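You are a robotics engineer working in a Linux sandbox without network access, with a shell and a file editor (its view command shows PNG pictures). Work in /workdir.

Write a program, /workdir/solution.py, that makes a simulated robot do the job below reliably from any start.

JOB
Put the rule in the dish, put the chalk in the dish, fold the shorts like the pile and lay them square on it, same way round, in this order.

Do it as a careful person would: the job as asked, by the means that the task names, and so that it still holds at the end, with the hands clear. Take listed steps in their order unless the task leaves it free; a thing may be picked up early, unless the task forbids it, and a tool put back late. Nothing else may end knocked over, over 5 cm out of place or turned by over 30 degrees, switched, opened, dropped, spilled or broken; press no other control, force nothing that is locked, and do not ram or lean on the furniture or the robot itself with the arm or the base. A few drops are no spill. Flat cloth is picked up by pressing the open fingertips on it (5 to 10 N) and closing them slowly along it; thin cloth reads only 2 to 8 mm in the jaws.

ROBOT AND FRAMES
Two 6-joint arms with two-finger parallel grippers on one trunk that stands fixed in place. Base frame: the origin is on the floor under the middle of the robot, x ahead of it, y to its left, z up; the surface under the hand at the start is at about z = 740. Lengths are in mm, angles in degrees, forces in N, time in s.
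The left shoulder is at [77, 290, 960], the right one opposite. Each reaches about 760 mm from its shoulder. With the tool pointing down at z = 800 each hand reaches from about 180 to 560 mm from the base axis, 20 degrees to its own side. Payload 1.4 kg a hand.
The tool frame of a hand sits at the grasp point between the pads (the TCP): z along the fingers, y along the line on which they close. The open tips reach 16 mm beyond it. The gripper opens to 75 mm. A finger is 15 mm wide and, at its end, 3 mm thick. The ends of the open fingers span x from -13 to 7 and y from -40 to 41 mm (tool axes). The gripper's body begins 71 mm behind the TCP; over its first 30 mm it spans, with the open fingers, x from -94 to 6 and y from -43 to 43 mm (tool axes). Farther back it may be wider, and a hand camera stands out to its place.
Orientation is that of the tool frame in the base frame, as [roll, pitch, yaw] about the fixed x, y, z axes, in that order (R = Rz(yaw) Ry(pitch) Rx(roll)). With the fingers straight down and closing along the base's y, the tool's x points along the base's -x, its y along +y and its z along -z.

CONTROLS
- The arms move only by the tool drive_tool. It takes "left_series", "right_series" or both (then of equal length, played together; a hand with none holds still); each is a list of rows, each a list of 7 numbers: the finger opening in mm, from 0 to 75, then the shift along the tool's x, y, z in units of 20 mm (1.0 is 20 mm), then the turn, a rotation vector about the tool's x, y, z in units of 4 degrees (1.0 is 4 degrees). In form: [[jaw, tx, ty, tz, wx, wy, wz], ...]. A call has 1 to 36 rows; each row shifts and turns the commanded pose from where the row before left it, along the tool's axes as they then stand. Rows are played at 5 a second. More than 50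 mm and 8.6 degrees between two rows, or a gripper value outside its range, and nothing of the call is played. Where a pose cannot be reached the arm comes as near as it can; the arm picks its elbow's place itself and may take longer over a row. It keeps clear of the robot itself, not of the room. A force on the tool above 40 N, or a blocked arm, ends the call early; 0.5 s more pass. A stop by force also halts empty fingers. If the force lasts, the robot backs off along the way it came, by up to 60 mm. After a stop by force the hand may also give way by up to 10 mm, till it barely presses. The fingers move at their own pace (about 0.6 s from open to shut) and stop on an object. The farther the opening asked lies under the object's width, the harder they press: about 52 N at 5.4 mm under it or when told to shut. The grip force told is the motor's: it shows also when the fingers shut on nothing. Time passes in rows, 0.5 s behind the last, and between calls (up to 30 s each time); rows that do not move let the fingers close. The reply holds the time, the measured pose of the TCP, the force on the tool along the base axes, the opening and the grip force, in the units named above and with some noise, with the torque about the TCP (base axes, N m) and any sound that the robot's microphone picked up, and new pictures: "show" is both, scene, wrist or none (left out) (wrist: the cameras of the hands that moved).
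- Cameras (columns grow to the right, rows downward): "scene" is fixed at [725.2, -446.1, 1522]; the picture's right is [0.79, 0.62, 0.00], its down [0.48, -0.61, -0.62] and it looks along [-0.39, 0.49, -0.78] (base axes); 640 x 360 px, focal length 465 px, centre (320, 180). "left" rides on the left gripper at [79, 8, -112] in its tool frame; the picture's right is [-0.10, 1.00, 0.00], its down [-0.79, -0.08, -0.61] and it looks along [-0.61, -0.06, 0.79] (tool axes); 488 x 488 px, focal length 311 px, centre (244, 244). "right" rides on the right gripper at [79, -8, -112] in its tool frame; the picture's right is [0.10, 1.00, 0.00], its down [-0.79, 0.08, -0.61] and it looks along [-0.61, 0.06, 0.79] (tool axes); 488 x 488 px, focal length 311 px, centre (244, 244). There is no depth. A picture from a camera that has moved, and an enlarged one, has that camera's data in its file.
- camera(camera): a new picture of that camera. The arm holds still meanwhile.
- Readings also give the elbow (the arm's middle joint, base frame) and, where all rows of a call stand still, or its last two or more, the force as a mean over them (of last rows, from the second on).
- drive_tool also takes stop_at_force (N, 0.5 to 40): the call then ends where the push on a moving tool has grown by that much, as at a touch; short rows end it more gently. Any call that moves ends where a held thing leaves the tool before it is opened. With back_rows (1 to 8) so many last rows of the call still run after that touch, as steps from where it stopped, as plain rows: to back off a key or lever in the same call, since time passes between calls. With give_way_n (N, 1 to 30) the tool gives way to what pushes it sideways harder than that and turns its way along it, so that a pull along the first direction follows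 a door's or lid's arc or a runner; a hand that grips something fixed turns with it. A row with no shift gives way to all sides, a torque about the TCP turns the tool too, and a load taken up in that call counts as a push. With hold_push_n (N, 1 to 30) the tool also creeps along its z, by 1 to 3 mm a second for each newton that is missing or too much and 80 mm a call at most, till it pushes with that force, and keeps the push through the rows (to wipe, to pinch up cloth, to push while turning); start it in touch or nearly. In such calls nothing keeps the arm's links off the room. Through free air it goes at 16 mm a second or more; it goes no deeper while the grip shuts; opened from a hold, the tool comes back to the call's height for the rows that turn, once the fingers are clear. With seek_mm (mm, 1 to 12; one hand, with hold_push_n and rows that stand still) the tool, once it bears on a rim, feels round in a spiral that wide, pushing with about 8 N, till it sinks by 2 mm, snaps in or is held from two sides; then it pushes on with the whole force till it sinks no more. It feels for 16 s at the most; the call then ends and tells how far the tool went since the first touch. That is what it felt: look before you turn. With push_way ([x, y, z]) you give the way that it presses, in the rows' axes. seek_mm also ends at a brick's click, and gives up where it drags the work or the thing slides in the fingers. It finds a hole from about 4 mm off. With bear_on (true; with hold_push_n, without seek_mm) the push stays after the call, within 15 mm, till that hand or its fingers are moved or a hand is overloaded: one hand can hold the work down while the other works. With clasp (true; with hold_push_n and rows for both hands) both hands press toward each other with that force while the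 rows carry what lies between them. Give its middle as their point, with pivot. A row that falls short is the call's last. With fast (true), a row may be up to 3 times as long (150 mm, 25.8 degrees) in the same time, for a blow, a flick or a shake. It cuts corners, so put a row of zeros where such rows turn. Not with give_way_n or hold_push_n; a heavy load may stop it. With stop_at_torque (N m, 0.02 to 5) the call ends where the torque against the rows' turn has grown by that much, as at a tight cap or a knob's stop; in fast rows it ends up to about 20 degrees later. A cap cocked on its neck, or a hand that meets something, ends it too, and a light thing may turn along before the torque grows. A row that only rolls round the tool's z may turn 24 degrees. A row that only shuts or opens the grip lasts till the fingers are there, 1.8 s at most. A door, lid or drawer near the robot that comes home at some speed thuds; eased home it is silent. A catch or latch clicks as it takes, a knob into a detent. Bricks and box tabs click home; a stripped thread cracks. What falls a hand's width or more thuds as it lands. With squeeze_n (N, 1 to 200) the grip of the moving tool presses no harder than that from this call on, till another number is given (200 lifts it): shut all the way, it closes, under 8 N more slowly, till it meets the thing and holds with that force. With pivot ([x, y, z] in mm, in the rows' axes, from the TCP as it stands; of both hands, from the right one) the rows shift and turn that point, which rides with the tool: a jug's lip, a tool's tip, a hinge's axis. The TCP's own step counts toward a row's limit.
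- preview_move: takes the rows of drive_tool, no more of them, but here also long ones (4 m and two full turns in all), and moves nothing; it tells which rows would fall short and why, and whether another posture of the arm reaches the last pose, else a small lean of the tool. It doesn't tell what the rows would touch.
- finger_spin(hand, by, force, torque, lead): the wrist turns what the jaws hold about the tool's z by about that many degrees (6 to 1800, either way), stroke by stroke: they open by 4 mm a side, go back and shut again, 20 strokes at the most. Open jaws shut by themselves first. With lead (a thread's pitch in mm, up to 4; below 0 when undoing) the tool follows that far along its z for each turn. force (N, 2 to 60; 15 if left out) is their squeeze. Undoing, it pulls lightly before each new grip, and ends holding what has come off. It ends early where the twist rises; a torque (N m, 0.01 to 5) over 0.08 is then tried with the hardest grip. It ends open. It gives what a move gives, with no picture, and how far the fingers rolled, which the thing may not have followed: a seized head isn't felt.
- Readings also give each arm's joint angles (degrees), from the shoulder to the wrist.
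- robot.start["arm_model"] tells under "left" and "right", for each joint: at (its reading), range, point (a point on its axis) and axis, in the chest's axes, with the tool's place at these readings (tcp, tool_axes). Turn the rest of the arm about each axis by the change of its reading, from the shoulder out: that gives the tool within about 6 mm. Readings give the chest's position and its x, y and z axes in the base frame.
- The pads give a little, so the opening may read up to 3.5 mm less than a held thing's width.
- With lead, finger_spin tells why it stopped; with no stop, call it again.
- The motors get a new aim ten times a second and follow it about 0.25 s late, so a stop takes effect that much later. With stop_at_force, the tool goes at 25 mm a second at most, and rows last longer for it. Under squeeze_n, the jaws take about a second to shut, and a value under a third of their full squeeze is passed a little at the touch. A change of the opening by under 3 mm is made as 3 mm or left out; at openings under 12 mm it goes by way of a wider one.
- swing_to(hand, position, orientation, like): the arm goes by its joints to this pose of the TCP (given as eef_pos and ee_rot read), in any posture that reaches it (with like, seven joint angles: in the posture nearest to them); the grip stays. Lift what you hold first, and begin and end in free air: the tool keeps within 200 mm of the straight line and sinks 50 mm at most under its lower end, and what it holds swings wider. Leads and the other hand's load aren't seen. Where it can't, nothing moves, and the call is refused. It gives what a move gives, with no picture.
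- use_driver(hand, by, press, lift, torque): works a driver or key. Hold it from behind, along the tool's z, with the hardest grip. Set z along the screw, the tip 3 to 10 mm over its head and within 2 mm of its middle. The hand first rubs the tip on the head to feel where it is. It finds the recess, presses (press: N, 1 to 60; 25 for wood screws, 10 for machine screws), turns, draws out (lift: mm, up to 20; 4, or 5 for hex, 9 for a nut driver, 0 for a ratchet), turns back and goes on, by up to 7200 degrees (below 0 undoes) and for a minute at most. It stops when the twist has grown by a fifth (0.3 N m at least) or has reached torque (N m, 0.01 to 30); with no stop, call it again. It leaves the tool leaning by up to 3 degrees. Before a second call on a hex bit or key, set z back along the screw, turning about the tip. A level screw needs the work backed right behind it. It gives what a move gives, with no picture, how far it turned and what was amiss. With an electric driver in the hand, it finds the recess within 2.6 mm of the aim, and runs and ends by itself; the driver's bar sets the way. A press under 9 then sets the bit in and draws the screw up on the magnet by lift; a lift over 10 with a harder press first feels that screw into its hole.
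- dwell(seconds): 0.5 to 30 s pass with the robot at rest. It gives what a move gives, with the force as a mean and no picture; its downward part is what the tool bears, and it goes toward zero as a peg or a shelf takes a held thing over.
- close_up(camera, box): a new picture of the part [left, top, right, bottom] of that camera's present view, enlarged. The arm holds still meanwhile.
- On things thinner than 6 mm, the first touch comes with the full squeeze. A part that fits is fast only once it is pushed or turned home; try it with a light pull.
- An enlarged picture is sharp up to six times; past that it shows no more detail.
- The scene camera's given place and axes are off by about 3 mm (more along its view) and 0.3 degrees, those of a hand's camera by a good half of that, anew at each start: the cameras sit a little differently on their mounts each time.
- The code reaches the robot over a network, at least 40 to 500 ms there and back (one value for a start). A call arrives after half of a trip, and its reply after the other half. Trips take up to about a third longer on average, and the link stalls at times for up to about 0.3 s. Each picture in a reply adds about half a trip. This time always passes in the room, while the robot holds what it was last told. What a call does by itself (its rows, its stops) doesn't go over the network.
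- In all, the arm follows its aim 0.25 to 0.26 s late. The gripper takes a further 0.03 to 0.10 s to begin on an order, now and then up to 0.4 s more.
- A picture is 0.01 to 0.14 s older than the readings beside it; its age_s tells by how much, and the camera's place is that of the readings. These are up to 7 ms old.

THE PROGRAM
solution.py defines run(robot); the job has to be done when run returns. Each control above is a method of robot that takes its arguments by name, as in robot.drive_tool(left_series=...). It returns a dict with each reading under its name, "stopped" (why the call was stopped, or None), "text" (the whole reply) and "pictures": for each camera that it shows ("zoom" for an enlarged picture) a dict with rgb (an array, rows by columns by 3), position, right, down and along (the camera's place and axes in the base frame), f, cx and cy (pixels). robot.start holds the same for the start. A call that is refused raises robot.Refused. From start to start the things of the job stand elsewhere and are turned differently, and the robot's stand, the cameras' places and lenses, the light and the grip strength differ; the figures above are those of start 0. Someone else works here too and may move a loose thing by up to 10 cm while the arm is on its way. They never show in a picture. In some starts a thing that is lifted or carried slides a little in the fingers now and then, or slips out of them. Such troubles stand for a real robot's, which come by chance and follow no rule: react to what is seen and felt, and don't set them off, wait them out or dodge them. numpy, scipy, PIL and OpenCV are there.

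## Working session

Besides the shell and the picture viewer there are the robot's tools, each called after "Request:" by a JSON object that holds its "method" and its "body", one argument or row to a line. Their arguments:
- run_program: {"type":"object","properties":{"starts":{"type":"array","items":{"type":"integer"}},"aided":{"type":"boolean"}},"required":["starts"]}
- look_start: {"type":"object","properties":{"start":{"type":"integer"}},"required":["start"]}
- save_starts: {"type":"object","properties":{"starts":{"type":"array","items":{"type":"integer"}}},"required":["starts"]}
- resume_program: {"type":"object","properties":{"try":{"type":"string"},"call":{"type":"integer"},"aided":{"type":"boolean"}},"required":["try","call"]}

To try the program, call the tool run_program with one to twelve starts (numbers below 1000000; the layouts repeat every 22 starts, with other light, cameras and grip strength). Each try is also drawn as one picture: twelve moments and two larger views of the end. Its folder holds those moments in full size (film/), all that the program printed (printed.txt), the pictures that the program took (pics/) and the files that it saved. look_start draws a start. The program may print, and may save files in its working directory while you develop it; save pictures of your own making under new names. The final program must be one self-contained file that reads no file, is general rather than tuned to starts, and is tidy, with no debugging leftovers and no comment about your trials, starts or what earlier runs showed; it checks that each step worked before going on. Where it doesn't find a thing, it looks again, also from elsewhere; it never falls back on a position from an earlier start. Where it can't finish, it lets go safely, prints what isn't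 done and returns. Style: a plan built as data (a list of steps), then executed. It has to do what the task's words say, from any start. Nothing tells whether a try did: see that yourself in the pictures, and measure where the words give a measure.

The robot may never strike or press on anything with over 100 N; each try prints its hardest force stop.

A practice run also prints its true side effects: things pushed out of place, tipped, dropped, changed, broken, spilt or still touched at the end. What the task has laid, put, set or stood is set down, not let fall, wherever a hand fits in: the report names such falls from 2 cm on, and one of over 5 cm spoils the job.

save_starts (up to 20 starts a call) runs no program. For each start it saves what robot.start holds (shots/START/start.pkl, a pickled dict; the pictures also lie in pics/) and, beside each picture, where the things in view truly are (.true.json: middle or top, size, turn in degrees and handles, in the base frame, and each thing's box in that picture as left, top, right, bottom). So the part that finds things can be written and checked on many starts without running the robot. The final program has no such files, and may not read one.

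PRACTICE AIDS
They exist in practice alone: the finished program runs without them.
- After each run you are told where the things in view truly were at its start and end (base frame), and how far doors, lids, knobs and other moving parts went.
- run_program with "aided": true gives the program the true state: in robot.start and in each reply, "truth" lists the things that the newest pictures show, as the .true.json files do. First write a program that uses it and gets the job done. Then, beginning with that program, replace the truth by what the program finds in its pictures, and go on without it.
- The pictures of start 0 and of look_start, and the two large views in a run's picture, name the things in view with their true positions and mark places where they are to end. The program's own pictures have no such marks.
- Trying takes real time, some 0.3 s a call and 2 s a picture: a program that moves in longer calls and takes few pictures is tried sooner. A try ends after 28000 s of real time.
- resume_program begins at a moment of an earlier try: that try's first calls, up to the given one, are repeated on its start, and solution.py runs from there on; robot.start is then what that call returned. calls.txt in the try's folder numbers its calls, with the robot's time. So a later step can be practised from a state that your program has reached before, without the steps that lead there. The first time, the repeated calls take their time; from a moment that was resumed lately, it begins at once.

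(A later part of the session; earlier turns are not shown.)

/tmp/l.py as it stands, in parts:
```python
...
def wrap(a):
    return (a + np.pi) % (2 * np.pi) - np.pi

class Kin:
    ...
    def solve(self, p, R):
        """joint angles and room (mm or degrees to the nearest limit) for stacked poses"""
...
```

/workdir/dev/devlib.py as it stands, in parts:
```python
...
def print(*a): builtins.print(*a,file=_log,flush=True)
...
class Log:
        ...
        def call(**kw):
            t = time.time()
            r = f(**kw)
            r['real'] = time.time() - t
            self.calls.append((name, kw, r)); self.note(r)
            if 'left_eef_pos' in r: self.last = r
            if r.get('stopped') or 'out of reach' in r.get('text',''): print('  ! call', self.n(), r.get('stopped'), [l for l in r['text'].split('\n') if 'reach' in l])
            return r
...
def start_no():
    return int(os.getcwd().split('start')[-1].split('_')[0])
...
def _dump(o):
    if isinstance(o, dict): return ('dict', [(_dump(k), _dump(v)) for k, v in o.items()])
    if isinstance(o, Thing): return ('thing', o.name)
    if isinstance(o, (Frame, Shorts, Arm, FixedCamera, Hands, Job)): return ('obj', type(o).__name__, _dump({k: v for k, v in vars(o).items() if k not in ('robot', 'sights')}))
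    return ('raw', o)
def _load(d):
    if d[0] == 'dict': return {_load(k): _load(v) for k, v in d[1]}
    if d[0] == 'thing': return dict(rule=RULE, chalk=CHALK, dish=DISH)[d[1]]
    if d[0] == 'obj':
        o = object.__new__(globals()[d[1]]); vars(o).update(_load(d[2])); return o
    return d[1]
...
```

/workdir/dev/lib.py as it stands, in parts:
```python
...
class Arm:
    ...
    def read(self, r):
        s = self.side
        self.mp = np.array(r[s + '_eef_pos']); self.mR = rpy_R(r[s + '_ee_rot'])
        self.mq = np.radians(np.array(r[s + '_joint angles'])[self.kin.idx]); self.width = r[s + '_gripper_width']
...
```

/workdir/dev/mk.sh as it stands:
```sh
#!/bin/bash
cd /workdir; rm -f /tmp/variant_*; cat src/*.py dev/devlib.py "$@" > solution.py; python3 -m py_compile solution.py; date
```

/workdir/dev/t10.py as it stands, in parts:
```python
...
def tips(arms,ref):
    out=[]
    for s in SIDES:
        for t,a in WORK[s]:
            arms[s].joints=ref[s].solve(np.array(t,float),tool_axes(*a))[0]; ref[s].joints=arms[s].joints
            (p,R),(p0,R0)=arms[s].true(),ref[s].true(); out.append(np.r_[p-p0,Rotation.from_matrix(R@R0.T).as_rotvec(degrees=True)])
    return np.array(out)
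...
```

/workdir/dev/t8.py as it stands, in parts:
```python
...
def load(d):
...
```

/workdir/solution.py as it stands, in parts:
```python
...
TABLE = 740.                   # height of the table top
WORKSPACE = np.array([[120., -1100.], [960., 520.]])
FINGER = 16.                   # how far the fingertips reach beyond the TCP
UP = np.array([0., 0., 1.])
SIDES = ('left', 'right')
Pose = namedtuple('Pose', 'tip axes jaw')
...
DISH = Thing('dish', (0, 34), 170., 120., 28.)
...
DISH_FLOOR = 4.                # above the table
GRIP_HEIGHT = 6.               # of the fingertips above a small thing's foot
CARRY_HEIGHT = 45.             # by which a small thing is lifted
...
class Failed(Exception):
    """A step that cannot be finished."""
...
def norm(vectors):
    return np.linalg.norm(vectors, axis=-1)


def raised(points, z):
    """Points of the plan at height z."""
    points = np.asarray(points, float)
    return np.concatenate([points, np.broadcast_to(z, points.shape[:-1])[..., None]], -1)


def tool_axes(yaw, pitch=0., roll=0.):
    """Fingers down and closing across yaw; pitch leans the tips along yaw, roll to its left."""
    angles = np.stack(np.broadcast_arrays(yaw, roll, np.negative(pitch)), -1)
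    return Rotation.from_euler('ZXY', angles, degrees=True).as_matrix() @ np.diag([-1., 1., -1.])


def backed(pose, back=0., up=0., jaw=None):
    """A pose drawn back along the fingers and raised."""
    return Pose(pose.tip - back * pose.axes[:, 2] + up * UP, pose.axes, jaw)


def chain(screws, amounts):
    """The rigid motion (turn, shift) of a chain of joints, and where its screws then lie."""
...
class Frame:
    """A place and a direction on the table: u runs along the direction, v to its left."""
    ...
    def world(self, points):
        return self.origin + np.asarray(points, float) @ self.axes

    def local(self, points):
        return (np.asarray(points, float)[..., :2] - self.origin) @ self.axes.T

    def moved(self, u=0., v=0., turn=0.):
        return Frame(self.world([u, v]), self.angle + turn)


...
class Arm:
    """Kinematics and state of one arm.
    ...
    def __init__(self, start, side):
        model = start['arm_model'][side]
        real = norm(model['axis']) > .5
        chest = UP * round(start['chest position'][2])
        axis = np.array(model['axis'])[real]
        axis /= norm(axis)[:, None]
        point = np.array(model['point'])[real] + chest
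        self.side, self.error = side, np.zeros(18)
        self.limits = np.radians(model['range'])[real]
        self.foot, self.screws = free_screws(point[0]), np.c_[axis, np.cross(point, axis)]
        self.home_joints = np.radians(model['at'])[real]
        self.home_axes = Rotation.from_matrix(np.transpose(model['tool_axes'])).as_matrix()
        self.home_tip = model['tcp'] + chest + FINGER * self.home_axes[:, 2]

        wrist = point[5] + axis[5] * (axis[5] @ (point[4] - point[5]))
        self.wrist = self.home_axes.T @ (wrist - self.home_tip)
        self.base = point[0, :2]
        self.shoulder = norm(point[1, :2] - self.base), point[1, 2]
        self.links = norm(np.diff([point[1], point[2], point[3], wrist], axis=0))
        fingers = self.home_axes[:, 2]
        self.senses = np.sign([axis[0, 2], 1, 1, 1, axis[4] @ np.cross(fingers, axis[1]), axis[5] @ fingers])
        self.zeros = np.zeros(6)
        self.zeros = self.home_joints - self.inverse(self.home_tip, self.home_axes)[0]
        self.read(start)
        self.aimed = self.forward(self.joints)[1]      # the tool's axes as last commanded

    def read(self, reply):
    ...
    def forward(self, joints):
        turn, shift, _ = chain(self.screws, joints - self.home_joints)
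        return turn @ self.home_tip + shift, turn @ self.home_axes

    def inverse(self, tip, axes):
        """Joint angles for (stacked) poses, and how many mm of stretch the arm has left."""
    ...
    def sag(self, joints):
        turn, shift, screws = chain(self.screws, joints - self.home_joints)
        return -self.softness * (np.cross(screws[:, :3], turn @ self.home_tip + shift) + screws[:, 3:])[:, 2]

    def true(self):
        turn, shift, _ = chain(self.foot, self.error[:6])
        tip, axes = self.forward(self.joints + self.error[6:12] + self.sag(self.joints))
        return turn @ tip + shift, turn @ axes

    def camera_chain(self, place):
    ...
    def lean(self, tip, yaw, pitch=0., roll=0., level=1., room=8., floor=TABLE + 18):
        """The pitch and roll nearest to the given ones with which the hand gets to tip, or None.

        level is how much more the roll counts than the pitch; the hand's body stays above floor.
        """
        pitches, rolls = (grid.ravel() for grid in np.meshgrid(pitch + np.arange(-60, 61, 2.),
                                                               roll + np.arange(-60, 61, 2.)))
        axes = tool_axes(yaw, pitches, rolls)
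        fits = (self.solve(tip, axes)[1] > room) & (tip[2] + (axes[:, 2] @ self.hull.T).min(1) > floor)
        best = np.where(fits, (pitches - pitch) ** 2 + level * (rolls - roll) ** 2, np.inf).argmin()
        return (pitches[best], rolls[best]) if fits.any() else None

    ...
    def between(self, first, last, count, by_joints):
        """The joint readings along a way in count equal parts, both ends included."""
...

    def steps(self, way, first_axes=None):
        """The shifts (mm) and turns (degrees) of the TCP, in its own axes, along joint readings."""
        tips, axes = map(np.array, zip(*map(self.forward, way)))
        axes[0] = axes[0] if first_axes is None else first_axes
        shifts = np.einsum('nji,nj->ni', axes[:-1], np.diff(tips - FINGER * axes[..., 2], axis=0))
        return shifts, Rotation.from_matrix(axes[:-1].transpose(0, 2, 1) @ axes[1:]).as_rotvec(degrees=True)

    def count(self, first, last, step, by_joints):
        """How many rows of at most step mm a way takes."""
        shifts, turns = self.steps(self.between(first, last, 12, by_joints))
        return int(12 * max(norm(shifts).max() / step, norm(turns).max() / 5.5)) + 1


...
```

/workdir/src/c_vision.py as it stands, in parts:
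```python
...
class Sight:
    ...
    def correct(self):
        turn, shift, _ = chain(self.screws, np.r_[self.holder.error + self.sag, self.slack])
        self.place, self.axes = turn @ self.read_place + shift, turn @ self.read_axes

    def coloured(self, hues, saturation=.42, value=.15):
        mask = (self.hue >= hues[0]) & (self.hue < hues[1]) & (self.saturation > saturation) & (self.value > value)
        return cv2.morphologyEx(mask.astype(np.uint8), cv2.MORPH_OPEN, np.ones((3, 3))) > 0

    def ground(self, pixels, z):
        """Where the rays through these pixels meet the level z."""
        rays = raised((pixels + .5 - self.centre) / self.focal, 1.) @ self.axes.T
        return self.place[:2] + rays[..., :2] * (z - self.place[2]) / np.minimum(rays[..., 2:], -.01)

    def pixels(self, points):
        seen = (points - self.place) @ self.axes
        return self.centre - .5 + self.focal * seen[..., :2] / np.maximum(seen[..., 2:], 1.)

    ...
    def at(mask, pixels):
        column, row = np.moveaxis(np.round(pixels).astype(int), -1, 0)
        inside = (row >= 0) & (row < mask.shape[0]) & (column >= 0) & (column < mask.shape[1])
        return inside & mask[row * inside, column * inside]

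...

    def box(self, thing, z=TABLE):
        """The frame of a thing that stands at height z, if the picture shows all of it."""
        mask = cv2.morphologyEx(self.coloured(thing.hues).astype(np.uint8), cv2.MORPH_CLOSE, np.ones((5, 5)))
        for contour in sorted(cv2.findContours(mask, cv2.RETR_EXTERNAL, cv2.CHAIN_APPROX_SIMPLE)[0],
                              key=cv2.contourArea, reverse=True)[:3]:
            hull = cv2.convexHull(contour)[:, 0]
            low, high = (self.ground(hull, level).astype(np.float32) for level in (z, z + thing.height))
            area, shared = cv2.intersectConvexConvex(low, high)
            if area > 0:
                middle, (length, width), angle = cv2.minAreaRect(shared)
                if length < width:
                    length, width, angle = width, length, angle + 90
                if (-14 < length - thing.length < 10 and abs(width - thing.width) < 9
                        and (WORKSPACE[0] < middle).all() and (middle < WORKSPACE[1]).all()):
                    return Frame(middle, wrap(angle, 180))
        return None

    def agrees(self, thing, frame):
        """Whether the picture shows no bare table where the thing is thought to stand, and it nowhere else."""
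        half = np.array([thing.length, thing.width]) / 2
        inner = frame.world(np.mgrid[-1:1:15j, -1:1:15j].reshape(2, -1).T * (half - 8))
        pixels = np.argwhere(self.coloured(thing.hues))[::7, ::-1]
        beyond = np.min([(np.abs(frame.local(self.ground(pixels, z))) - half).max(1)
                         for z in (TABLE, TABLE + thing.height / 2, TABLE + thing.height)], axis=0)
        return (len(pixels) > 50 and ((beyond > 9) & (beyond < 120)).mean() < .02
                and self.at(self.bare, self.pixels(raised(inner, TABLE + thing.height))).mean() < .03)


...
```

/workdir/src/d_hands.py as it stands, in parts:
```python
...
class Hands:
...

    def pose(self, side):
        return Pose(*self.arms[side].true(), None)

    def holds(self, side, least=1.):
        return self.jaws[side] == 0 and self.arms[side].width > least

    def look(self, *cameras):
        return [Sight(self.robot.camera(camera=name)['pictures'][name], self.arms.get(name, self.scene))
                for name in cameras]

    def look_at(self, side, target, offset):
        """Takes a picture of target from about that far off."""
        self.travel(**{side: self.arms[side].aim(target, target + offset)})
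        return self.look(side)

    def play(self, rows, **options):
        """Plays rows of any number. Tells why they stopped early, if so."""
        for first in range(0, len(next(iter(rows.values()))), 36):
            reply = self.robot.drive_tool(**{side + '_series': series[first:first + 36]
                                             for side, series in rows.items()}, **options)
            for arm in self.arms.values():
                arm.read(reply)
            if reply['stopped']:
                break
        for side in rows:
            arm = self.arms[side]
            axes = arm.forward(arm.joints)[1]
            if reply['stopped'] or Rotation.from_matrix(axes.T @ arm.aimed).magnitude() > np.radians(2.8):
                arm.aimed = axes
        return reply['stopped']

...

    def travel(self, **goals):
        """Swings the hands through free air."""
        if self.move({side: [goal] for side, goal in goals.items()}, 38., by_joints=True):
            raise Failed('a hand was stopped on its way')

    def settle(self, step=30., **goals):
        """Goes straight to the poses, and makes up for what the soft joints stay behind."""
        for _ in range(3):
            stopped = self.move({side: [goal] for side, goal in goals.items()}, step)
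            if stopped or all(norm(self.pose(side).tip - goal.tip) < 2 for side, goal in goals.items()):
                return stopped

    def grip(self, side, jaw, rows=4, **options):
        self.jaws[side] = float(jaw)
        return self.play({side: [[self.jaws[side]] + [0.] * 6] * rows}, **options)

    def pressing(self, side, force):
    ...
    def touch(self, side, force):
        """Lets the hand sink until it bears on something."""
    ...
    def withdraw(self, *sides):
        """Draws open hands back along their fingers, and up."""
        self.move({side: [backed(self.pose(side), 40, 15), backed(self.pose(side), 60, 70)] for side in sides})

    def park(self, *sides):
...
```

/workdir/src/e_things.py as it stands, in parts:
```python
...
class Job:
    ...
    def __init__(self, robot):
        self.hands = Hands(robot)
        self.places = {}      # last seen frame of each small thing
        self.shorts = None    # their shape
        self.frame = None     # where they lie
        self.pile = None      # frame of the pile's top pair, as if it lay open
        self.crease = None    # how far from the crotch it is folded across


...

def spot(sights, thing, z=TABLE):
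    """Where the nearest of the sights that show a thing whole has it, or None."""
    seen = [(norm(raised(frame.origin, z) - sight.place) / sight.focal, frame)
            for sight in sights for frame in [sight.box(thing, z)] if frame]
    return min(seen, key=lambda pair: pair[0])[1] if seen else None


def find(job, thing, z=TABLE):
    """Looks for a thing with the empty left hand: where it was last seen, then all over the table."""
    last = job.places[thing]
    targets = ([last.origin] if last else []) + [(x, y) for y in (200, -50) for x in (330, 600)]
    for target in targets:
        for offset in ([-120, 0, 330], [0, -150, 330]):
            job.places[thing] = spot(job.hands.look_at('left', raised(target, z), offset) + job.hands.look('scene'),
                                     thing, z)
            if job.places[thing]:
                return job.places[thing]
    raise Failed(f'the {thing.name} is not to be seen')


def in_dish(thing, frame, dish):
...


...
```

```bash
cd /workdir; cat > dev/t12.py <<'EOF'
exec(open('/workdir/dev/off.py').read())
np.set_printoptions(precision=2,suppress=True,linewidth=200)
def integrate(d,side,upto=10**9):
    L=pickle.load(open(d+'/log.pkl','rb')); arm=Arm(L[0][2],side); r=L[0][2]
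    p=np.array(r[side+'_eef_pos']); R=Rotation.from_euler('xyz',r[side+'_ee_rot'],degrees=True).as_matrix(); out=[]
    for i,(n,kw,r) in enumerate(L[:upto]):
        if side+'_series' in kw:
            q0=arm.joints.copy(); Q=[arm.inverse(p+16*R[:,2],R)[0]]
            for row in kw[side+'_series']:
                p=p+R@np.array(row[1:4])*20; R=R@Rotation.from_rotvec(np.array(row[4:])*4,degrees=True).as_matrix(); Q.append(arm.inverse(p+16*R[:,2],R)[0])
            arm.read(r); out.append((i,np.degrees(Q),np.degrees(q0),np.degrees(arm.joints),p+16*R[:,2],arm.forward(arm.joints)[0],kw,r))
    return out
if __name__=='__main__':
  for i,Q,q0,q,tc,tm,kw,r in integrate(sys.argv[1],sys.argv[2],int(sys.argv[4])):
    if i>=int(sys.argv[3]): print(i,'dcmd',(Q[-1]-Q[0]).round(),'lag',(q-Q[-1]).round(1),'tip',(tm-tc).round(),'elbow',q[2].round(), 'HOLD' if 'hold_push_n' in kw else '', 'reach' if 'out of reach' in r['text'] else '')
EOF
python3 dev/t12.py runs/028_start6 left 0 111
```

```text
1 dcmd [ 35. -15.  10.  -7.  -0.  35.] lag [ 0.   0.5 -0.5  0.8 -0.1 -0.9] tip [-1.  0.  0.] elbow 105.0  
5 dcmd [ 22.  26. -14.  -4. -55.  34.] lag [-0.1 -0.2  0.2  0.2  1.6 -0.8] tip [ 0.  4. -5.] elbow 92.0  
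7 dcmd [ 19. -25.   8. -10.  41.  57.] lag [-0.3  0.1 -0.   0.7 -1.5 -1.7] tip [-5.  1. -1.] elbow 99.0  
9 dcmd [  27.   27.  -33.   10.   43. -102.] lag [-0.2 -0.4  0.6 -0.9 -0.8  0.8] tip [-1. -2. -1.] elbow 67.0  
11 dcmd [-37.  -5.  68. -72. -64.  15.] lag [ 0.2  0.4 -0.2  1.8  1.8 -0.6] tip [-2.  5. -7.] elbow 134.0  
13 dcmd [ 28.  18. -38.  25.  73. -90.] lag [-0.1 -0.2  0.2 -0.6 -1.3  1.3] tip [-1. -3. -2.] elbow 96.0  
15 dcmd [-42.   3.  -0.  -7. -73. -12.] lag [ 0.2 -0.3  0.1  0.7  2.2  0.6] tip [-0.  5. -3.] elbow 96.0  
17 dcmd [ 11. -19. -25.  58.  25.  -4.] lag [ 0.   0.4  0.3 -2.1 -0.8  0.7] tip [ 6. -6. -1.] elbow 71.0  
19 dcmd [-34. -44.  55.  -7. -24.  -1.] lag [ 0.7  0.3 -0.3  0.7  1.7  1. ] tip [-3.  2. -2.] elbow 126.0  
21 dcmd [  6.  19. -21.   9.  34. 102.] lag [-0.1 -0.2  0.1 -0.5 -0.8 -1.4] tip [ 2. -1.  0.] elbow 105.0  
39 dcmd [ 65.  39. -12.   3.  16. -99.] lag [ 0.  -0.  -0.2 -0.2 -0.7  1.1] tip [-2. -1. -0.] elbow 93.0  
41 dcmd [-30.  16. -28. -30. -19. 151.] lag [-0.  -0.3  0.3  0.6  0.5 -1.3] tip [-2.  4. -1.] elbow 65.0  
42 dcmd [-11.   6. -10. -11.  -7.  54.] lag [ 0.1 -0.4  0.5  0.5  0.8 -1.2] tip [-3.  2. -2.] elbow 55.0  
44 dcmd [ -22.  -63.   52.   35.   10. -110.] lag [-0.   0.3 -0.3 -0.4 -0.4  1.5] tip [ 3. -2.  0.] elbow 105.0  
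50 dcmd [0. 0. 0. 0. 0. 0.] lag [-0.   0.1 -0.2 -0.1 -0.3  0.5] tip [ 1. -1.  0.] elbow 106.0  
51 dcmd [ -7.  11.   9.   1. -15.  31.] lag [ 0.1 -0.3 -0.1 -0.2  0.9 -0.9] tip [1. 3. 0.] elbow 115.0  
54 dcmd [  4.  33. -42.  -3.  -2.   6.] lag [-0.1 -0.5  0.4  0.2  0.9 -0.9] tip [-2.  4. -0.] elbow 73.0  
57 dcmd [  8.  23. -28.   8.  16.  11.] lag [-0.2 -0.9  1.2 -1.5 -1.5 -1.4] tip [ 2. -3.  2.] elbow 46.0  
59 dcmd [ -1.   1.  18. -18.  -0.  -1.] lag [-0.1 -0.1 -0.5  1.6 -0.3  0.2] tip [-4.  0.  4.] elbow 62.0  
60 dcmd [ 0.  2. -4.  2.  0.  0.] lag [-0.1 -0.3  0.  -0.4 -0.3 -0.1] tip [ 3. -0.  2.] elbow 59.0  
61 dcmd [ 0. -2.  4. -1.  0.  0.] lag [-0.2  0.6 -0.4  0.8 -0.3 -0.1] tip [-3.  1. -3.] elbow 62.0  
63 dcmd [ 0.  3. -3. -0. -0.  1.] lag [-0.1 -0.  -0.5  0.4 -0.2 -0.5] tip [1. 1. 2.] elbow 59.0  
64 dcmd [ 0. -1.  3. -2.  0.  0.] lag [-0.1  0.7 -1.   1.4 -0.1 -0.5] tip [-3.  1. -1.] elbow 61.0  
65 dcmd [ 0.  1. -2.  2.  0.  0.] lag [-0.1 -0.  -0.4 -0.1 -0.1 -0.4] tip [3. 0. 2.] elbow 59.0  
66 dcmd [-0.  1.  5. -6. -0. -0.] lag [-0.1 -0.3 -0.1  0.8 -0.2 -0.4] tip [-2.  1.  3.] elbow 64.0  
67 dcmd [-0.  1. -2.  1. -0. -0.] lag [-0.  -0.5  0.6 -0.7 -0.1 -0.4] tip [ 1. -0.  2.] elbow 63.0  
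68 dcmd [-0. -1.  2. -1. -0. -0.] lag [-0.1  0.2  0.5 -0.1 -0.2 -0.4] tip [-4.  1. -3.] elbow 64.0  
69 dcmd [0. 0. 0. 0. 0. 0.] lag [-0.1  0.1  0.4 -0.1 -0.2 -0.3] tip [-2.  1. -2.] elbow 64.0  
70 dcmd [-0. -3. -4.  8. -0. -0.] lag [-0.1  0.3  0.3 -0.9 -0.  -0.1] tip [ 2.  1. -4.] elbow 60.0  
71 dcmd [  3. -46.  73. -28.   0. -39.] lag [-0.2  0.6 -0.4  1.1 -0.1  0.9] tip [-4.  0. -0.] elbow 133.0  
73 dcmd [-0.  8.  2. -9. -0. -0.] lag [-0.2 -0.2 -0.   0.9 -0.1  0.5] tip [-3.  0.  1.] elbow 135.0  
74 dcmd [0. 0. 0. 0. 0. 0.] lag [ 0.   0.5  0.  -0.4 -0.1  0.6] tip [-0. -1. -2.] elbow 135.0 HOLD 
75 dcmd [0. 0. 0. 0. 0. 0.] lag [-0.2  0.6  0.1 -0.5 -0.2  0.4] tip [-1.  0. -3.] elbow 135.0  
76 dcmd [ -0. -17. -15.  32.  -0.   1.] lag [-0.   0.4  1.1 -2.6  0.  -0.1] tip [ 5. -0. -7.] elbow 121.0  
77 dcmd [-15.  -4.  -5.  18. -14.  22.] lag [-0.1  0.4  0.8 -1.4  0.7 -0.9] tip [ 1.  3. -6.] elbow 116.0  
80 dcmd [  5.  34. -43.  -4.  -2.   6.] lag [ 0.  -0.2  1.1 -0.6  0.8 -0.8] tip [-2.  3. -4.] elbow 73.0  
83 dcmd [  42.   13.   -8.    6.   55. -140.] lag [-0.1 -0.2  1.  -1.2 -0.7  0.6] tip [-1.  0. -4.] elbow 66.0  
86 dcmd [  4. -31.  36.  -1. -22.  90.] lag [-0.1  0.7  0.3 -0.1  0.7 -1.6] tip [ 2.  3. -2.] elbow 101.0  
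89 dcmd [0. 0. 0. 0. 0. 0.] lag [-0.1  0.6  0.3 -0.1  0.5 -0.7] tip [ 1.  3. -3.] elbow 101.0  
90 dcmd [-10.  -6.   6.   2.  -7.  -1.] lag [-0.   0.3  0.4 -1.1  1.   0.5] tip [ 4.  1. -3.] elbow 107.0  
93 dcmd [  3.  49. -59. -26.  23. -91.] lag [-0.1 -0.3  0.8  0.1 -0.8  1. ] tip [-2.  2. -4.] elbow 48.0  
96 dcmd [-14.   1.   6. -26. -21. 132.] lag [-0.1  0.3  0.   0.7  0.6 -1.5] tip [-2.  5. -6.] elbow 54.0  
98 dcmd [ -2.  23. -31.   9.  -3.   1.] lag [-0.1 -1.4  2.6 -2.7  0.6 -0.7] tip [5. 1. 5.] elbow 26.0  
99 dcmd [-0. -6. 14. -8. -0. -0.] lag [-0.1  0.8 -0.6  2.   0.4 -0.6] tip [ -6.   5. -10.] elbow 37.0  
100 dcmd [ -0.  10. -23.  14.  -0.  -0.] lag [-0.1 -2.4  4.6 -5.5  0.4 -0.6] tip [ 9. -1. 10.] elbow 18.0  
102 dcmd [-0. -5. 17. -8. -1.  0.] lag [ 0.   0.9  0.1  1.4  0.7 -0.5] tip [ -8.   6. -14.] elbow 31.0  
103 dcmd [-0. -2.  3. -6. -0. -0.] lag [-0.   0.6  0.3  0.6  0.6 -0.5] tip [ -4.   4. -11.] elbow 34.0  
104 dcmd [ 0. -1.  4. -2.  0.  0.] lag [-0.   0.7  0.3  0.6  0.5 -0.5] tip [ -4.   4. -11.] elbow 38.0  
105 dcmd [ 0.  3. -0. -2.  0.  0.] lag [-0.1 -0.2  0.7  0.1  0.3 -0.5] tip [-2.  3. -2.] elbow 38.0  
106 dcmd [-0. -1.  4. -3. -0. -0.] lag [-0.1  0.1 -0.5  0.6  0.4 -0.5] tip [0. 3. 0.] elbow 40.0  
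107 dcmd [ 0. -1.  2. -2.  0.  0.] lag [-0.1  0.1 -0.7  0.5  0.4 -0.4] tip [2. 2. 3.] elbow 42.0  
108 dcmd [0. 0. 0. 0. 0. 0.] lag [-0.1  0.2 -0.1 -1.2  0.6 -0.4] tip [5. 2. 1.] elbow 43.0  
109 dcmd [-0. -4. -3.  6. -0. -0.] lag [-0.   0.9  0.1 -1.1  0.6 -0.3] tip [ 1.  2. -9.] elbow 41.0  
110 dcmd [ 10. -88. 119. -16.   9.  -3.] lag [-0.   1.5  0.2 -0.3 -0.4  0.8] tip [-4.  0. -6.] elbow 160.0  
```

```bash
cd /workdir; cat > dev/e15.py <<'EOF'
def body(job):
    h = job.hands; out = []; side = 'left'; arm = h.arms[side]; rng = np.random.default_rng(start_no())
    for i in range(260):
        tip = np.array([rng.uniform(190, 340), rng.uniform(-100, 380), rng.uniform(742, 800)]); ypr = rng.uniform([-50, -25, -20], [50, 45, 20])
        pose = Pose(tip, tool_axes(*ypr), None); q, room = arm.solve(*pose[:2])
        if room < 3: continue
        sh, tu = arm.steps([arm.joints, q]); r = h.robot.preview_move(left_series=np.c_[[40], sh / 20, tu / 4].tolist())
        out.append((tip, ypr, q, r['text']))
        if i < 6: print(tip, ypr, r['text'], [k for k in r if k not in ('text',)])
    pickle.dump(out, open('probe.pkl', 'wb'))
EOF
dev/mk.sh dev/e15.py
```

```text
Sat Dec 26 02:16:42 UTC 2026
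```

Request:
{"method": "run_program", "body": {
  "starts": [46,3]
}}

```text
start 46: the program ran to its end; ended at 75 s after 244 calls; force stops 0; side effects: none; picture: runs/029_start46/film.png
truly, at the start (base frame, mm): rule middle [495.0, 193.0, 751.0], turned -60.0 degrees; crew dish top [293.0, 205.0, 744.0], turned -95.0 degrees; chalk middle [626.0, 181.0, 751.0], turned 99.0 degrees; work shorts middle [468.0, -260.0, 743.0], its own corners (two of the hem, then the upper outer ends) [[259.0, 77.0, 746.0], [203.0, -555.0, 746.0], [691.0, -479.0, 747.0], [725.0, -87.0, 751.0]], the middle of its top edge [709.0, -281.0, 742.0], 100% lying open; dish middle [293.0, 205.0, 754.0], turned -95.0 degrees
truly, at the end (base frame, mm): rule middle [495.0, 193.0, 751.0], turned -60.0 degrees; crew dish top [293.0, 205.0, 744.0], turned -95.0 degrees; chalk middle [626.0, 181.0, 751.0], turned 99.0 degrees; work shorts middle [468.0, -260.0, 743.0], its own corners (two of the hem, then the upper outer ends) [[259.0, 77.0, 746.0], [203.0, -555.0, 746.0], [691.0, -479.0, 747.0], [725.0, -87.0, 751.0]], the middle of its top edge [709.0, -281.0, 742.0], 100% lying open; dish middle [293.0, 205.0, 754.0], turned -95.0 degrees

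start 3: the program ran to its end; ended at 75 s after 241 calls; force stops 0; side effects: none; picture: runs/029_start3/film.png
truly, at the start (base frame, mm): rule middle [464.0, 37.0, 751.0], turned 145.0 degrees; crew dish top [281.0, 158.0, 744.0], turned -112.0 degrees; chalk middle [546.0, 201.0, 751.0], turned -170.0 degrees; work shorts middle [418.0, -310.0, 743.0], its own corners (two of the hem, then the upper outer ends) [[209.0, 27.0, 746.0], [153.0, -605.0, 746.0], [641.0, -529.0, 747.0], [675.0, -137.0, 751.0]], the middle of its top edge [659.0, -331.0, 742.0], 100% lying open; dish middle [281.0, 158.0, 754.0], turned -112.0 degrees
truly, at the end (base frame, mm): rule middle [464.0, 37.0, 751.0], turned 145.0 degrees; crew dish top [281.0, 158.0, 744.0], turned -112.0 degrees; chalk middle [546.0, 201.0, 751.0], turned -170.0 degrees; work shorts middle [418.0, -310.0, 743.0], its own corners (two of the hem, then the upper outer ends) [[209.0, 27.0, 746.0], [153.0, -605.0, 746.0], [641.0, -529.0, 747.0], [675.0, -137.0, 751.0]], the middle of its top edge [659.0, -331.0, 742.0], 100% lying open; dish middle [281.0, 158.0, 754.0], turned -112.0 degrees
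```

```bash
cd /workdir; head -c 900 runs/029_start46/my.txt; cat > dev/t13.py <<'EOF'
exec(open('/workdir/dev/off.py').read())
import collections
D=sum([pickle.load(open(f'runs/029_start{s}/probe.pkl','rb')) for s in (46,3)],[])
print(collections.Counter(("body" in t, 'joint' in t, "can't take" in t, 'every' in t or 'all' in t) for *_,t in D))
bad=np.array(['body' in d[3] for d in D]); tips=np.array([d[0] for d in D]); R=np.array([tool_axes(*d[1]) for d in D]); Q=np.degrees([d[2] for d in D])
best=[]
for cx in (70,80,90,100):
  for cz in (-120,-130,-140):
    C=tips+R@np.array([cx,8,cz])
    for X in (140,150,160,170):
      for Z in (835,845,855,865):
        dist=np.hypot(np.maximum(C[:,0]-X,0),np.maximum(C[:,2]-Z,0))
        for r in range(5,60,2): best.append((((dist<r)!=bad).sum(),cx,cz,X,Z,r))
best.sort(); print(bad.sum(),len(bad),best[:6])
H=tips[:,None]+np.einsum('nij,kj->nki',R,Arm.hull)
for X in (170,180,190):
  print(X,[(Z,int((~((H[...,0]<X)&(H[...,2]<Z)).any(1)&bad).sum()),int((((H[...,0]<X)&(H[...,2]<Z)).any(1)&~bad).sum())) for Z in (865,875,885,895)])
m=~((H[...,0]<180)&(H[...,2]<880)).any(1)&bad
for i in np.where(m)[0][:12]: print(tips[i],D[i][1],Q[i].round(),H[i,0],H[i,1])
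EOF
python3 dev/t13.py
```

```text
[325.8 -62.9 757.8] [ 12.2  40.4 -16.6] left hand would fall short: row 1 (row 1: the arm would meet the robot's body; short by 122.0 mm and 10.0 degrees; no clear posture reaches the last pose from here; it does with the tool turned by [-3.0, 14.0, -4.0] degrees about the base axes) ['stopped', 'left hand would fall short', 'pictures', 'real']
[284.4 272.3 771.7] [24.9 36.6 -0. ] left hand would fall short: row 1 (row 1: the arm would meet the robot's body; short by 44.0 mm and 7.0 degrees; no clear posture reaches the last pose from here; it does with the tool turned by [-13.0, 27.0, 0.0] degrees about the base axes) ['stopped', 'left hand would fall short', 'pictures', 'real']
[309.2 -73.5 784.4] [ 27.3 -20.3 -15.8] every row is in reach ['stopped', 'every row is in reach', 'pictures', 'real']
[248.5  56.5 756.6] [ 34.3 -24.5 -12.8] every row is in reach ['stopped', 'every row is in rCounter({(False, False, False, True): 363, (True, False, False, True): 122})
122 485 [(np.int64(26), 70, -140, 140, 835, 55), (np.int64(28), 70, -140, 140, 835, 57), (np.int64(28), 70, -140, 150, 845, 41), (np.int64(28), 80, -140, 140, 845, 43), (np.int64(29), 70, -140, 150, 845, 43), (np.int64(29), 70, -140, 150, 845, 45)]
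170 [(865, 17, 31), (875, 8, 40), (885, 7, 58), (895, 5, 74)]
180 [(865, 8, 52), (875, 2, 64), (885, 0, 80), (895, 0, 99)]
190 [(865, 5, 71), (875, 2, 85), (885, 0, 105), (895, 0, 124)]
```

```bash
cd /workdir; cat > dev/pv.py <<'EOF'
# python3 dev/pv.py run cols width call[:cam] ...
import sys,pickle,numpy as np,cv2
L=pickle.load(open(sys.argv[1]+'/log.pkl','rb')); cols,w=int(sys.argv[2]),int(sys.argv[3]); T=[]
sel=[]
for a in sys.argv[4:]:
    if '-' in a:
        a,*cam=a.split(':'); x,y=map(int,a.split('-')); sel+=[(i,c) for i in range(x,min(y+1,len(L))) for c in L[i][2].get('pictures',{}) if not cam or c in cam[0].split(',')]
    else: sel+=[(int(a),c) for c in L[int(a)][2].get('pictures',{})]
for i,c in sel:
    im=L[i][2]['pictures'][c]['rgb']; im=cv2.resize(im,(w,int(w*im.shape[0]/im.shape[1])),interpolation=cv2.INTER_AREA); cv2.putText(im,f'{i} {c}',(3,14),0,.45,(255,255,0),1); T.append(im)
rows=[]
for k in range(0,len(T),cols):
    r=T[k:k+cols]; h=max(t.shape[0] for t in r); r=[np.pad(t,((0,h-t.shape[0]),(0,0),(0,0))) for t in r]; rows.append(np.hstack(r+[np.zeros((h,w,3),np.uint8)]*(cols-len(r))))
cv2.imwrite('/workdir/view/s.png',np.vstack(rows)[...,::-1]); print(len(T))
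EOF
python3 dev/pv.py runs/028_start46 5 280 77-84:left 125-135:left 139-145
```

```text
10
```

View /workdir/view/s.png

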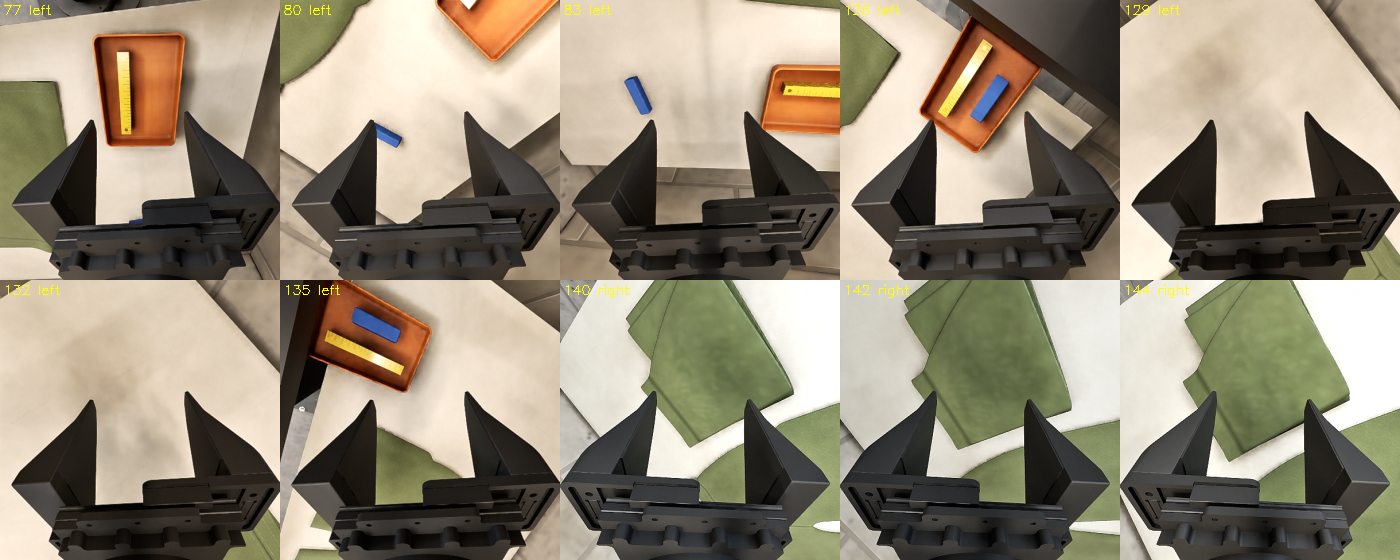

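```bash
cd /workdir; python3 - <<'EOF'
p='src/a_head.py'; s=open(p).read()
s=s.replace('''FINGER = 16. ''','''PLATE = (180., 885.)           # the robot's mounting plate, with a margin: below this x and this z
FINGER = 16. ''')
open(p,'w').write(s)

p='src/b_arm.py'; s=open(p).read()
s=s.replace("""        self.aimed = self.forward(self.joints)[1]      # the tool's axes as last commanded
""","""        self.command = self.joints
""")
s=s.replace('''    def true(self):
        turn, shift, _ = chain(self.foot, self.error[:6])
        tip, axes = self.forward(self.joints + self.error[6:12] + self.sag(self.joints))
        return turn @ tip + shift, turn @ axes
''','''    def true(self, joints):
        """The pose that the hand truly has at these readings."""
        turn, shift, _ = chain(self.foot, self.error[:6])
        tip, axes = self.forward(joints + self.error[6:12] + self.sag(joints))
        return Pose(turn @ tip + shift, turn @ axes, None)

    def rebase(self, shift):
        """Notes that the commanded pose lies elsewhere than was thought."""
        tip, axes = self.forward(self.command)
        self.command = self.inverse(tip + shift, axes)[0]
''')
s=s.replace('''        fits = (self.solve(tip, axes)[1] > room) & (tip[2] + (axes[:, 2] @ self.hull.T).min(1) > floor)
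''','''        x, _, z = (tip + self.hull @ axes.transpose(0, 2, 1)).T
        fits = (self.solve(tip, axes)[1] > room) & (z > np.where(x < PLATE[0], PLATE[1], floor)).all(0)
''')
s=s.replace('''    def steps(self, way, first_axes=None):''','''    def steps(self, way):''').replace('''        axes[0] = axes[0] if first_axes is None else first_axes
''','')
s=s.replace('norm(turns).max() / 5.5)','norm(turns).max() / 7)')
open(p,'w').write(s)

p='src/d_hands.py'; s=open(p).read()
a=s.index("    def pose(self, side):"); b=s.index("    def holds(")
s=s[:a]+'''    def pose(self, side):
        return self.arms[side].true(self.arms[side].joints)

    def aimed(self, side):
        """The pose that a hand was last told to take."""
        return self.arms[side].true(self.arms[side].command)

'''+s[b:]
a=s.index("        for side in rows:\n"); b=s.index("    def travel(")
s=s[:a]+'''        for arm in map(self.arms.get, rows):
            if reply['stopped'] or 'out of reach' in reply['text'] and np.abs(arm.joints - arm.command).max() > .07:
                arm.command = arm.joints
            elif 'hold_push_n' in options:
                arm.rebase(UP * (arm.forward(arm.joints)[0] - arm.forward(arm.command)[0] - SPRING))
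        return reply['stopped']

    def move(self, keys, step=30., by_joints=False, rest=0, **options):
        """Drives the hands through their lists of key poses, in step, then lets them rest for some rows."""
        keys = {side: [self.aimed(side), *poses] for side, poses in keys.items()}
        counts = np.max([[self.arms[side].count(first, last, step, by_joints) for first, last in zip(poses, poses[1:])]
                         for side, poses in keys.items()], axis=0)
        rows = {}
        for side, poses in keys.items():
            arm, way, jaws = self.arms[side], [self.arms[side].command], []
            for first, last, count in zip(poses, poses[1:], counts):
                self.jaws[side] = self.jaws[side] if last.jaw is None else float(last.jaw)
                way += list(arm.between(first, last, count, by_joints)[1:])
                jaws += [self.jaws[side]] * count
            shifts, turns = arm.steps(way + way[-1:] * rest)
            rows[side] = np.c_[jaws + jaws[-1:] * rest, shifts / 20, turns / 4].tolist()
            arm.command = way[-1]
        return self.play(rows, **options)

'''+s[b:]
a=s.index("    def settle("); b=s.index("    def grip(")
s=s[:a]+'''    def settle(self, step=30., **goals):
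        """Goes straight to poses in free air, and makes up for what the soft joints stay behind."""
        for _ in range(3):
            stopped = self.move({side: [goal] for side, goal in goals.items()}, step, rest=3)
            misses = {side: self.pose(side).tip - goal.tip for side, goal in goals.items()}
            if stopped or max(map(norm, misses.values())) < 4.5:
                return stopped
            for side, miss in misses.items():
                self.arms[side].rebase(.6 * miss)

'''+s[b:]
s=s.replace("[backed(self.pose(side), 40, 15), backed(self.pose(side), 60, 70)]","[backed(self.aimed(side), 40, 15), backed(self.aimed(side), 60, 70)]")
s=s.replace(" - SPRING))","))")
open(p,'w').write(s)

p='src/c_vision.py'; s=open(p).read()
a=s.index("    def box(self"); b=s.index("    def agrees(")
s=s[:a]+'''    def box(self, thing, z=TABLE):
        """The frame of a thing that stands at height z, if the picture shows all of it."""
        mask = cv2.morphologyEx(self.coloured(thing.hues).astype(np.uint8), cv2.MORPH_CLOSE, np.ones((5, 5)))
        parts = sorted(cv2.findContours(mask, cv2.RETR_EXTERNAL, cv2.CHAIN_APPROX_SIMPLE)[0],
                       key=cv2.contourArea, reverse=True)[:3]
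        for contour in parts + [np.vstack(parts[:count]) for count in range(2, len(parts) + 1)]:
            hull = cv2.convexHull(contour)[:, 0]
            low, high = (self.ground(hull, level).astype(np.float32) for level in (z, z + thing.height))
            area, shared = cv2.intersectConvexConvex(low, high)
            if area > 0:
                middle, (length, width), angle = cv2.minAreaRect(shared)
                if length < width:
                    length, width, angle = width, length, angle + 90
                frame = Frame(middle, wrap(angle, 180))
                if shared[:, 0, 0].min() < PLATE[0] - 10 and .75 * thing.length < length < thing.length:
                    frame, length = frame.moved(u=(length - thing.length) / 2), thing.length    # end under the plate
                if (-14 < length - thing.length < 10 and abs(width - thing.width) < 9
                        and (WORKSPACE[0] < middle).all() and (middle < WORKSPACE[1]).all()):
                    return frame
        return None

    def shows(self, thing, frame):
        """Whether the thing's colour is seen along much of the place where it is thought to lie."""
        line = frame.world(np.linspace([-thing.length / 2, 0], [thing.length / 2, 0], 20))
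        return self.at(self.coloured(thing.hues), self.pixels(raised(line, TABLE + thing.height * .7))).mean() > .55

'''+s[b:]
open(p,'w').write(s)

p='src/e_things.py'; s=open(p).read()
a=s.index("def find(job")
s=s[:a]+'''def find(job, *things):
    """Looks for things with the empty left hand: where they were last seen, then all over the table."""
    found = {}
    for thing in things:
        last = job.places[thing]
        targets = ([last.origin] if last else []) + [(x, y) for y in (200, -50) for x in (330, 600)]
        views = [(target, offset) for target in targets for offset in ([-80, 0, 330], [60, -130, 330])]
        while thing not in found:
            if not views:
                raise Failed(f'the {thing.name} is not to be seen')
            target, offset = views.pop(0)
            sights = job.hands.look_at('left', raised(target, TABLE), offset) + job.hands.look('scene')
            found.update({other: frame for other in things for frame in [spot(sights, other)] if frame})
    job.places.update(found)


def corners_in_dish(job, thing):
    """A thing's corners in the frame of the dish, or None if it does not lie within it."""
    corners = np.array([[1, 1], [1, -1], [-1, 1], [-1, -1]]) * [thing.length / 2, thing.width / 2]
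    corners = job.places[DISH].local(job.places[thing].world(corners))
    return corners if (np.abs(corners) < [DISH.length / 2, DISH.width / 2]).all() else None


def grasp(arm, frame, z, alongs=(0,), pitch=0.):
    """The least leaning pose whose fingers close across frame, and how it holds what lies there."""
    choices = []
    for way in (frame, frame.moved(turn=180)):
        for along in alongs:
            tip = raised(way.world([along, 0]), z)
            lean = arm.lean(tip, way.angle, pitch, level=3., floor=z + 20)
            if lean:
                pose = Pose(tip, tool_axes(way.angle, *lean), None)
                twist = np.degrees(arm.solve(tip, pose.axes)[0][5])
                cost = (lean[0] - pitch) ** 2 + 3 * lean[1] ** 2 + 2 * along ** 2 + (twist / 8) ** 2
                choices.append((cost, pose, Hold(lean[0], along)))
    if not choices:
        raise Failed(f'the left hand cannot reach {frame.origin.round()}')
    return min(choices, key=lambda choice: choice[0])[1:]


def pick_up(job, thing):
    """Closes in on a thing under the hand's eye and lifts it. Tells how it is held, or None."""
    hands, arm = job.hands, job.hands.arms['left']
    alongs = np.linspace(-1, 1, 7) * (thing.length / 2 - 12)
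    floor = TABLE + (0 if corners_in_dish(job, thing) is None else DISH_FLOOR)
    for attempt in range(4):
        aimed = job.places[thing]
        pose, hold = grasp(arm, aimed, floor + GRIP_HEIGHT, alongs)
        tilt = abs(pose.axes[2, 1])
        hands.travel(left=backed(pose, 60, 60, 75))
        hands.move(dict(left=[backed(pose, 20, 20 + 40 * tilt)]), rest=2)
        sight = hands.look('left')[0]
        job.places[thing] = sight.box(thing, floor) or aimed
        if norm(job.places[thing].origin - aimed.origin) < 12:
            break
    if not sight.shows(thing, job.places[thing]):
        return None
    opening = thing.width + 28 - 12 * tilt
    pose = Pose(pose.tip + raised(job.places[thing].origin - aimed.origin, 0), pose.axes, opening)
    hands.settle(left=backed(pose, 0, 24 + tilt * opening / 2, opening))
    if not hands.move(dict(left=[backed(pose, 0, tilt * opening / 3)]), 10., stop_at_force=25):
        hands.grip('left', 0, 7, squeeze_n=30)
        lifted = backed(hands.aimed('left'), 0, CARRY_HEIGHT)
        if -5 < arm.width - thing.width < 10 and not hands.move(dict(left=[lifted]), 15.) and hands.holds('left', 10):
            return hold
    return None


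def set_down(job, thing, side, hold):
    """Carries the held thing low over the table and sets it down lengthwise on one side of the dish."""
    hands, arm = job.hands, job.hands.arms['left']
    start = hands.aimed('left')
    for _ in range(3):
        dish = job.places[DISH]
        outward_by = np.clip(PLATE[0] + DISH.length / 2 - dish.origin[0], 0, (DISH.length - thing.length) / 2 - 10)
        place = dish.moved(outward_by, side * DISH.width / 5.2)
        pose, placing = grasp(arm, place, TABLE + DISH_FLOOR + GRIP_HEIGHT, [hold.along], hold.pitch)
        dip = abs(np.sin(np.radians(hold.pitch - placing.pitch))) * (thing.length / 2 + abs(hold.along))
        stopped = hands.move(dict(left=[backed(pose, 0, CARRY_HEIGHT + dip)]), 22., by_joints=True, rest=2)
        if stopped or not hands.holds('left', 10):
            return
        if hands.look('left')[0].agrees(DISH, dish):
            job.places[thing] = place
            hands.settle(12., left=backed(pose, 0, 14 + dip))
            if dip > 4:
                # Held lightly, a slanting thing swivels flat in the fingers as its low end meets the dish.
                hands.move(dict(left=[backed(pose, 0, 3)]), 6., squeeze_n=6)
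            hands.touch('left', 4)
            return
        if hands.move(dict(left=[start]), 22., by_joints=True):
            return
        watched = hands.look_at('right', raised(dish.origin, TABLE), [40, -280, 330]) + hands.look('scene', 'left')
        job.places[DISH] = spot(watched, DISH) or dish
        hands.park('right')
    hands.touch('left', 4)


def put_in_dish(job, thing, leave_room):
    """Puts a thing in the dish, clear of what is there. With leave_room, it has to end in one half of it."""
    hands = job.hands
    for _ in range(7):
        find(job, DISH, thing, *job.in_dish)
        corners = corners_in_dish(job, thing)
        if corners is not None and (not leave_room or np.abs(corners[:, 1].mean()) > np.ptp(corners[:, 1]) / 2):
            job.in_dish.append(thing)
            return
        taken = sum(job.places[DISH].local(job.places[other].origin)[1] for other in job.in_dish)
        hold = pick_up(job, thing)
        if hold:
            set_down(job, thing, -1 if taken >= 0 else 1, hold)
        hands.grip('left', max(hands.jaws['left'], thing.width + 12))
        hands.withdraw('left')
    raise Failed(f'the {thing.name} does not get into the dish')


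'''
s=s.replace('''        self.shorts = None ''','''        self.in_dish = []     # those that have been put in the dish
        self.shorts = None ''')
s=s.replace('''def spot(sights''','''Hold = namedtuple('Hold', 'pitch along')


def spot(sights''')
open(p,'w').write(s)
p='dev/devlib.py'; s=open(p).read()
s=s.replace("    if isinstance(o, Thing)","    if isinstance(o, list): return ('list', [_dump(v) for v in o])\n    if isinstance(o, Thing)")
s=s.replace("    if d[0] == 'thing'","    if d[0] == 'list': return [_load(v) for v in d[1]]\n    if d[0] == 'thing'")
open(p,'w').write(s)
EOF
cat > dev/t14.py <<'EOF'
exec(open('dev/t8.py').read().split("if __name__")[0])
# overhead view of pile from the logged pictures, using the arms' calibration of the run
def state(d,k=-1):
    f=sorted(glob.glob(d+'/state_*.pkl'),key=lambda f:int(f.split('_')[-1][:-4]))[k]; return pickle.load(open(f,'rb'))
def get(dump,*keys):
    for k in keys:
        if dump[0]=='obj': dump=dump[2]
        dump=[v for kk,v in dump[1] if kk[1]==k][0]
    return dump
def load2(d):
    L,arms,scene,S,T=load(d); n,dump,truth=state(d)
    for s in SIDES: arms[s].error[:]=get(dump,'hands','arms',s,'error')[1]
    scene.error[:]=get(dump,'hands','scene','error')[1]
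    for x in S: x.correct()
    return L,arms,scene,S,truth,dump
def ortho(x,frame,z,half=230,res=1.):
    g=np.stack(np.meshgrid(np.arange(half,-half,-res),np.arange(half,-half,-res),indexing='ij'),-1)
    uv=x.pixels(raised(frame.world(g),z)).astype('f4'); return cv2.remap(x.rgb,uv[...,0],uv[...,1],cv2.INTER_LINEAR)
if __name__=='__main__':
    ims=[]
    for s in (46,6):
        L,arms,scene,S,truth,dump=load2(f'runs/028_start{s}'); t=truth['pile1']; F=Frame(t['centre'][:2],t['yaw']+90); row=[]
        for x in S[-3:]:
            im=ortho(x,F,770.); cv2.rectangle(im,(230-158,230-139),(230+158,230+139),(255,0,0),1); row.append(im); print(x.place)
        ims.append(np.hstack(row))
    cv2.imwrite('view/s.png',np.vstack(ims)[...,::-1])
EOF
python3 dev/t14.py
```

```text
[ 300.1 -727.  1095.6]
[ 348.4 -777.5 1091.5]
[ 411.6 -655.4 1104.4]
[ 297.7 -699.3 1101.8]
[ 378.9 -745.1 1055.7]
[ 374.9 -583.  1085.4]
```

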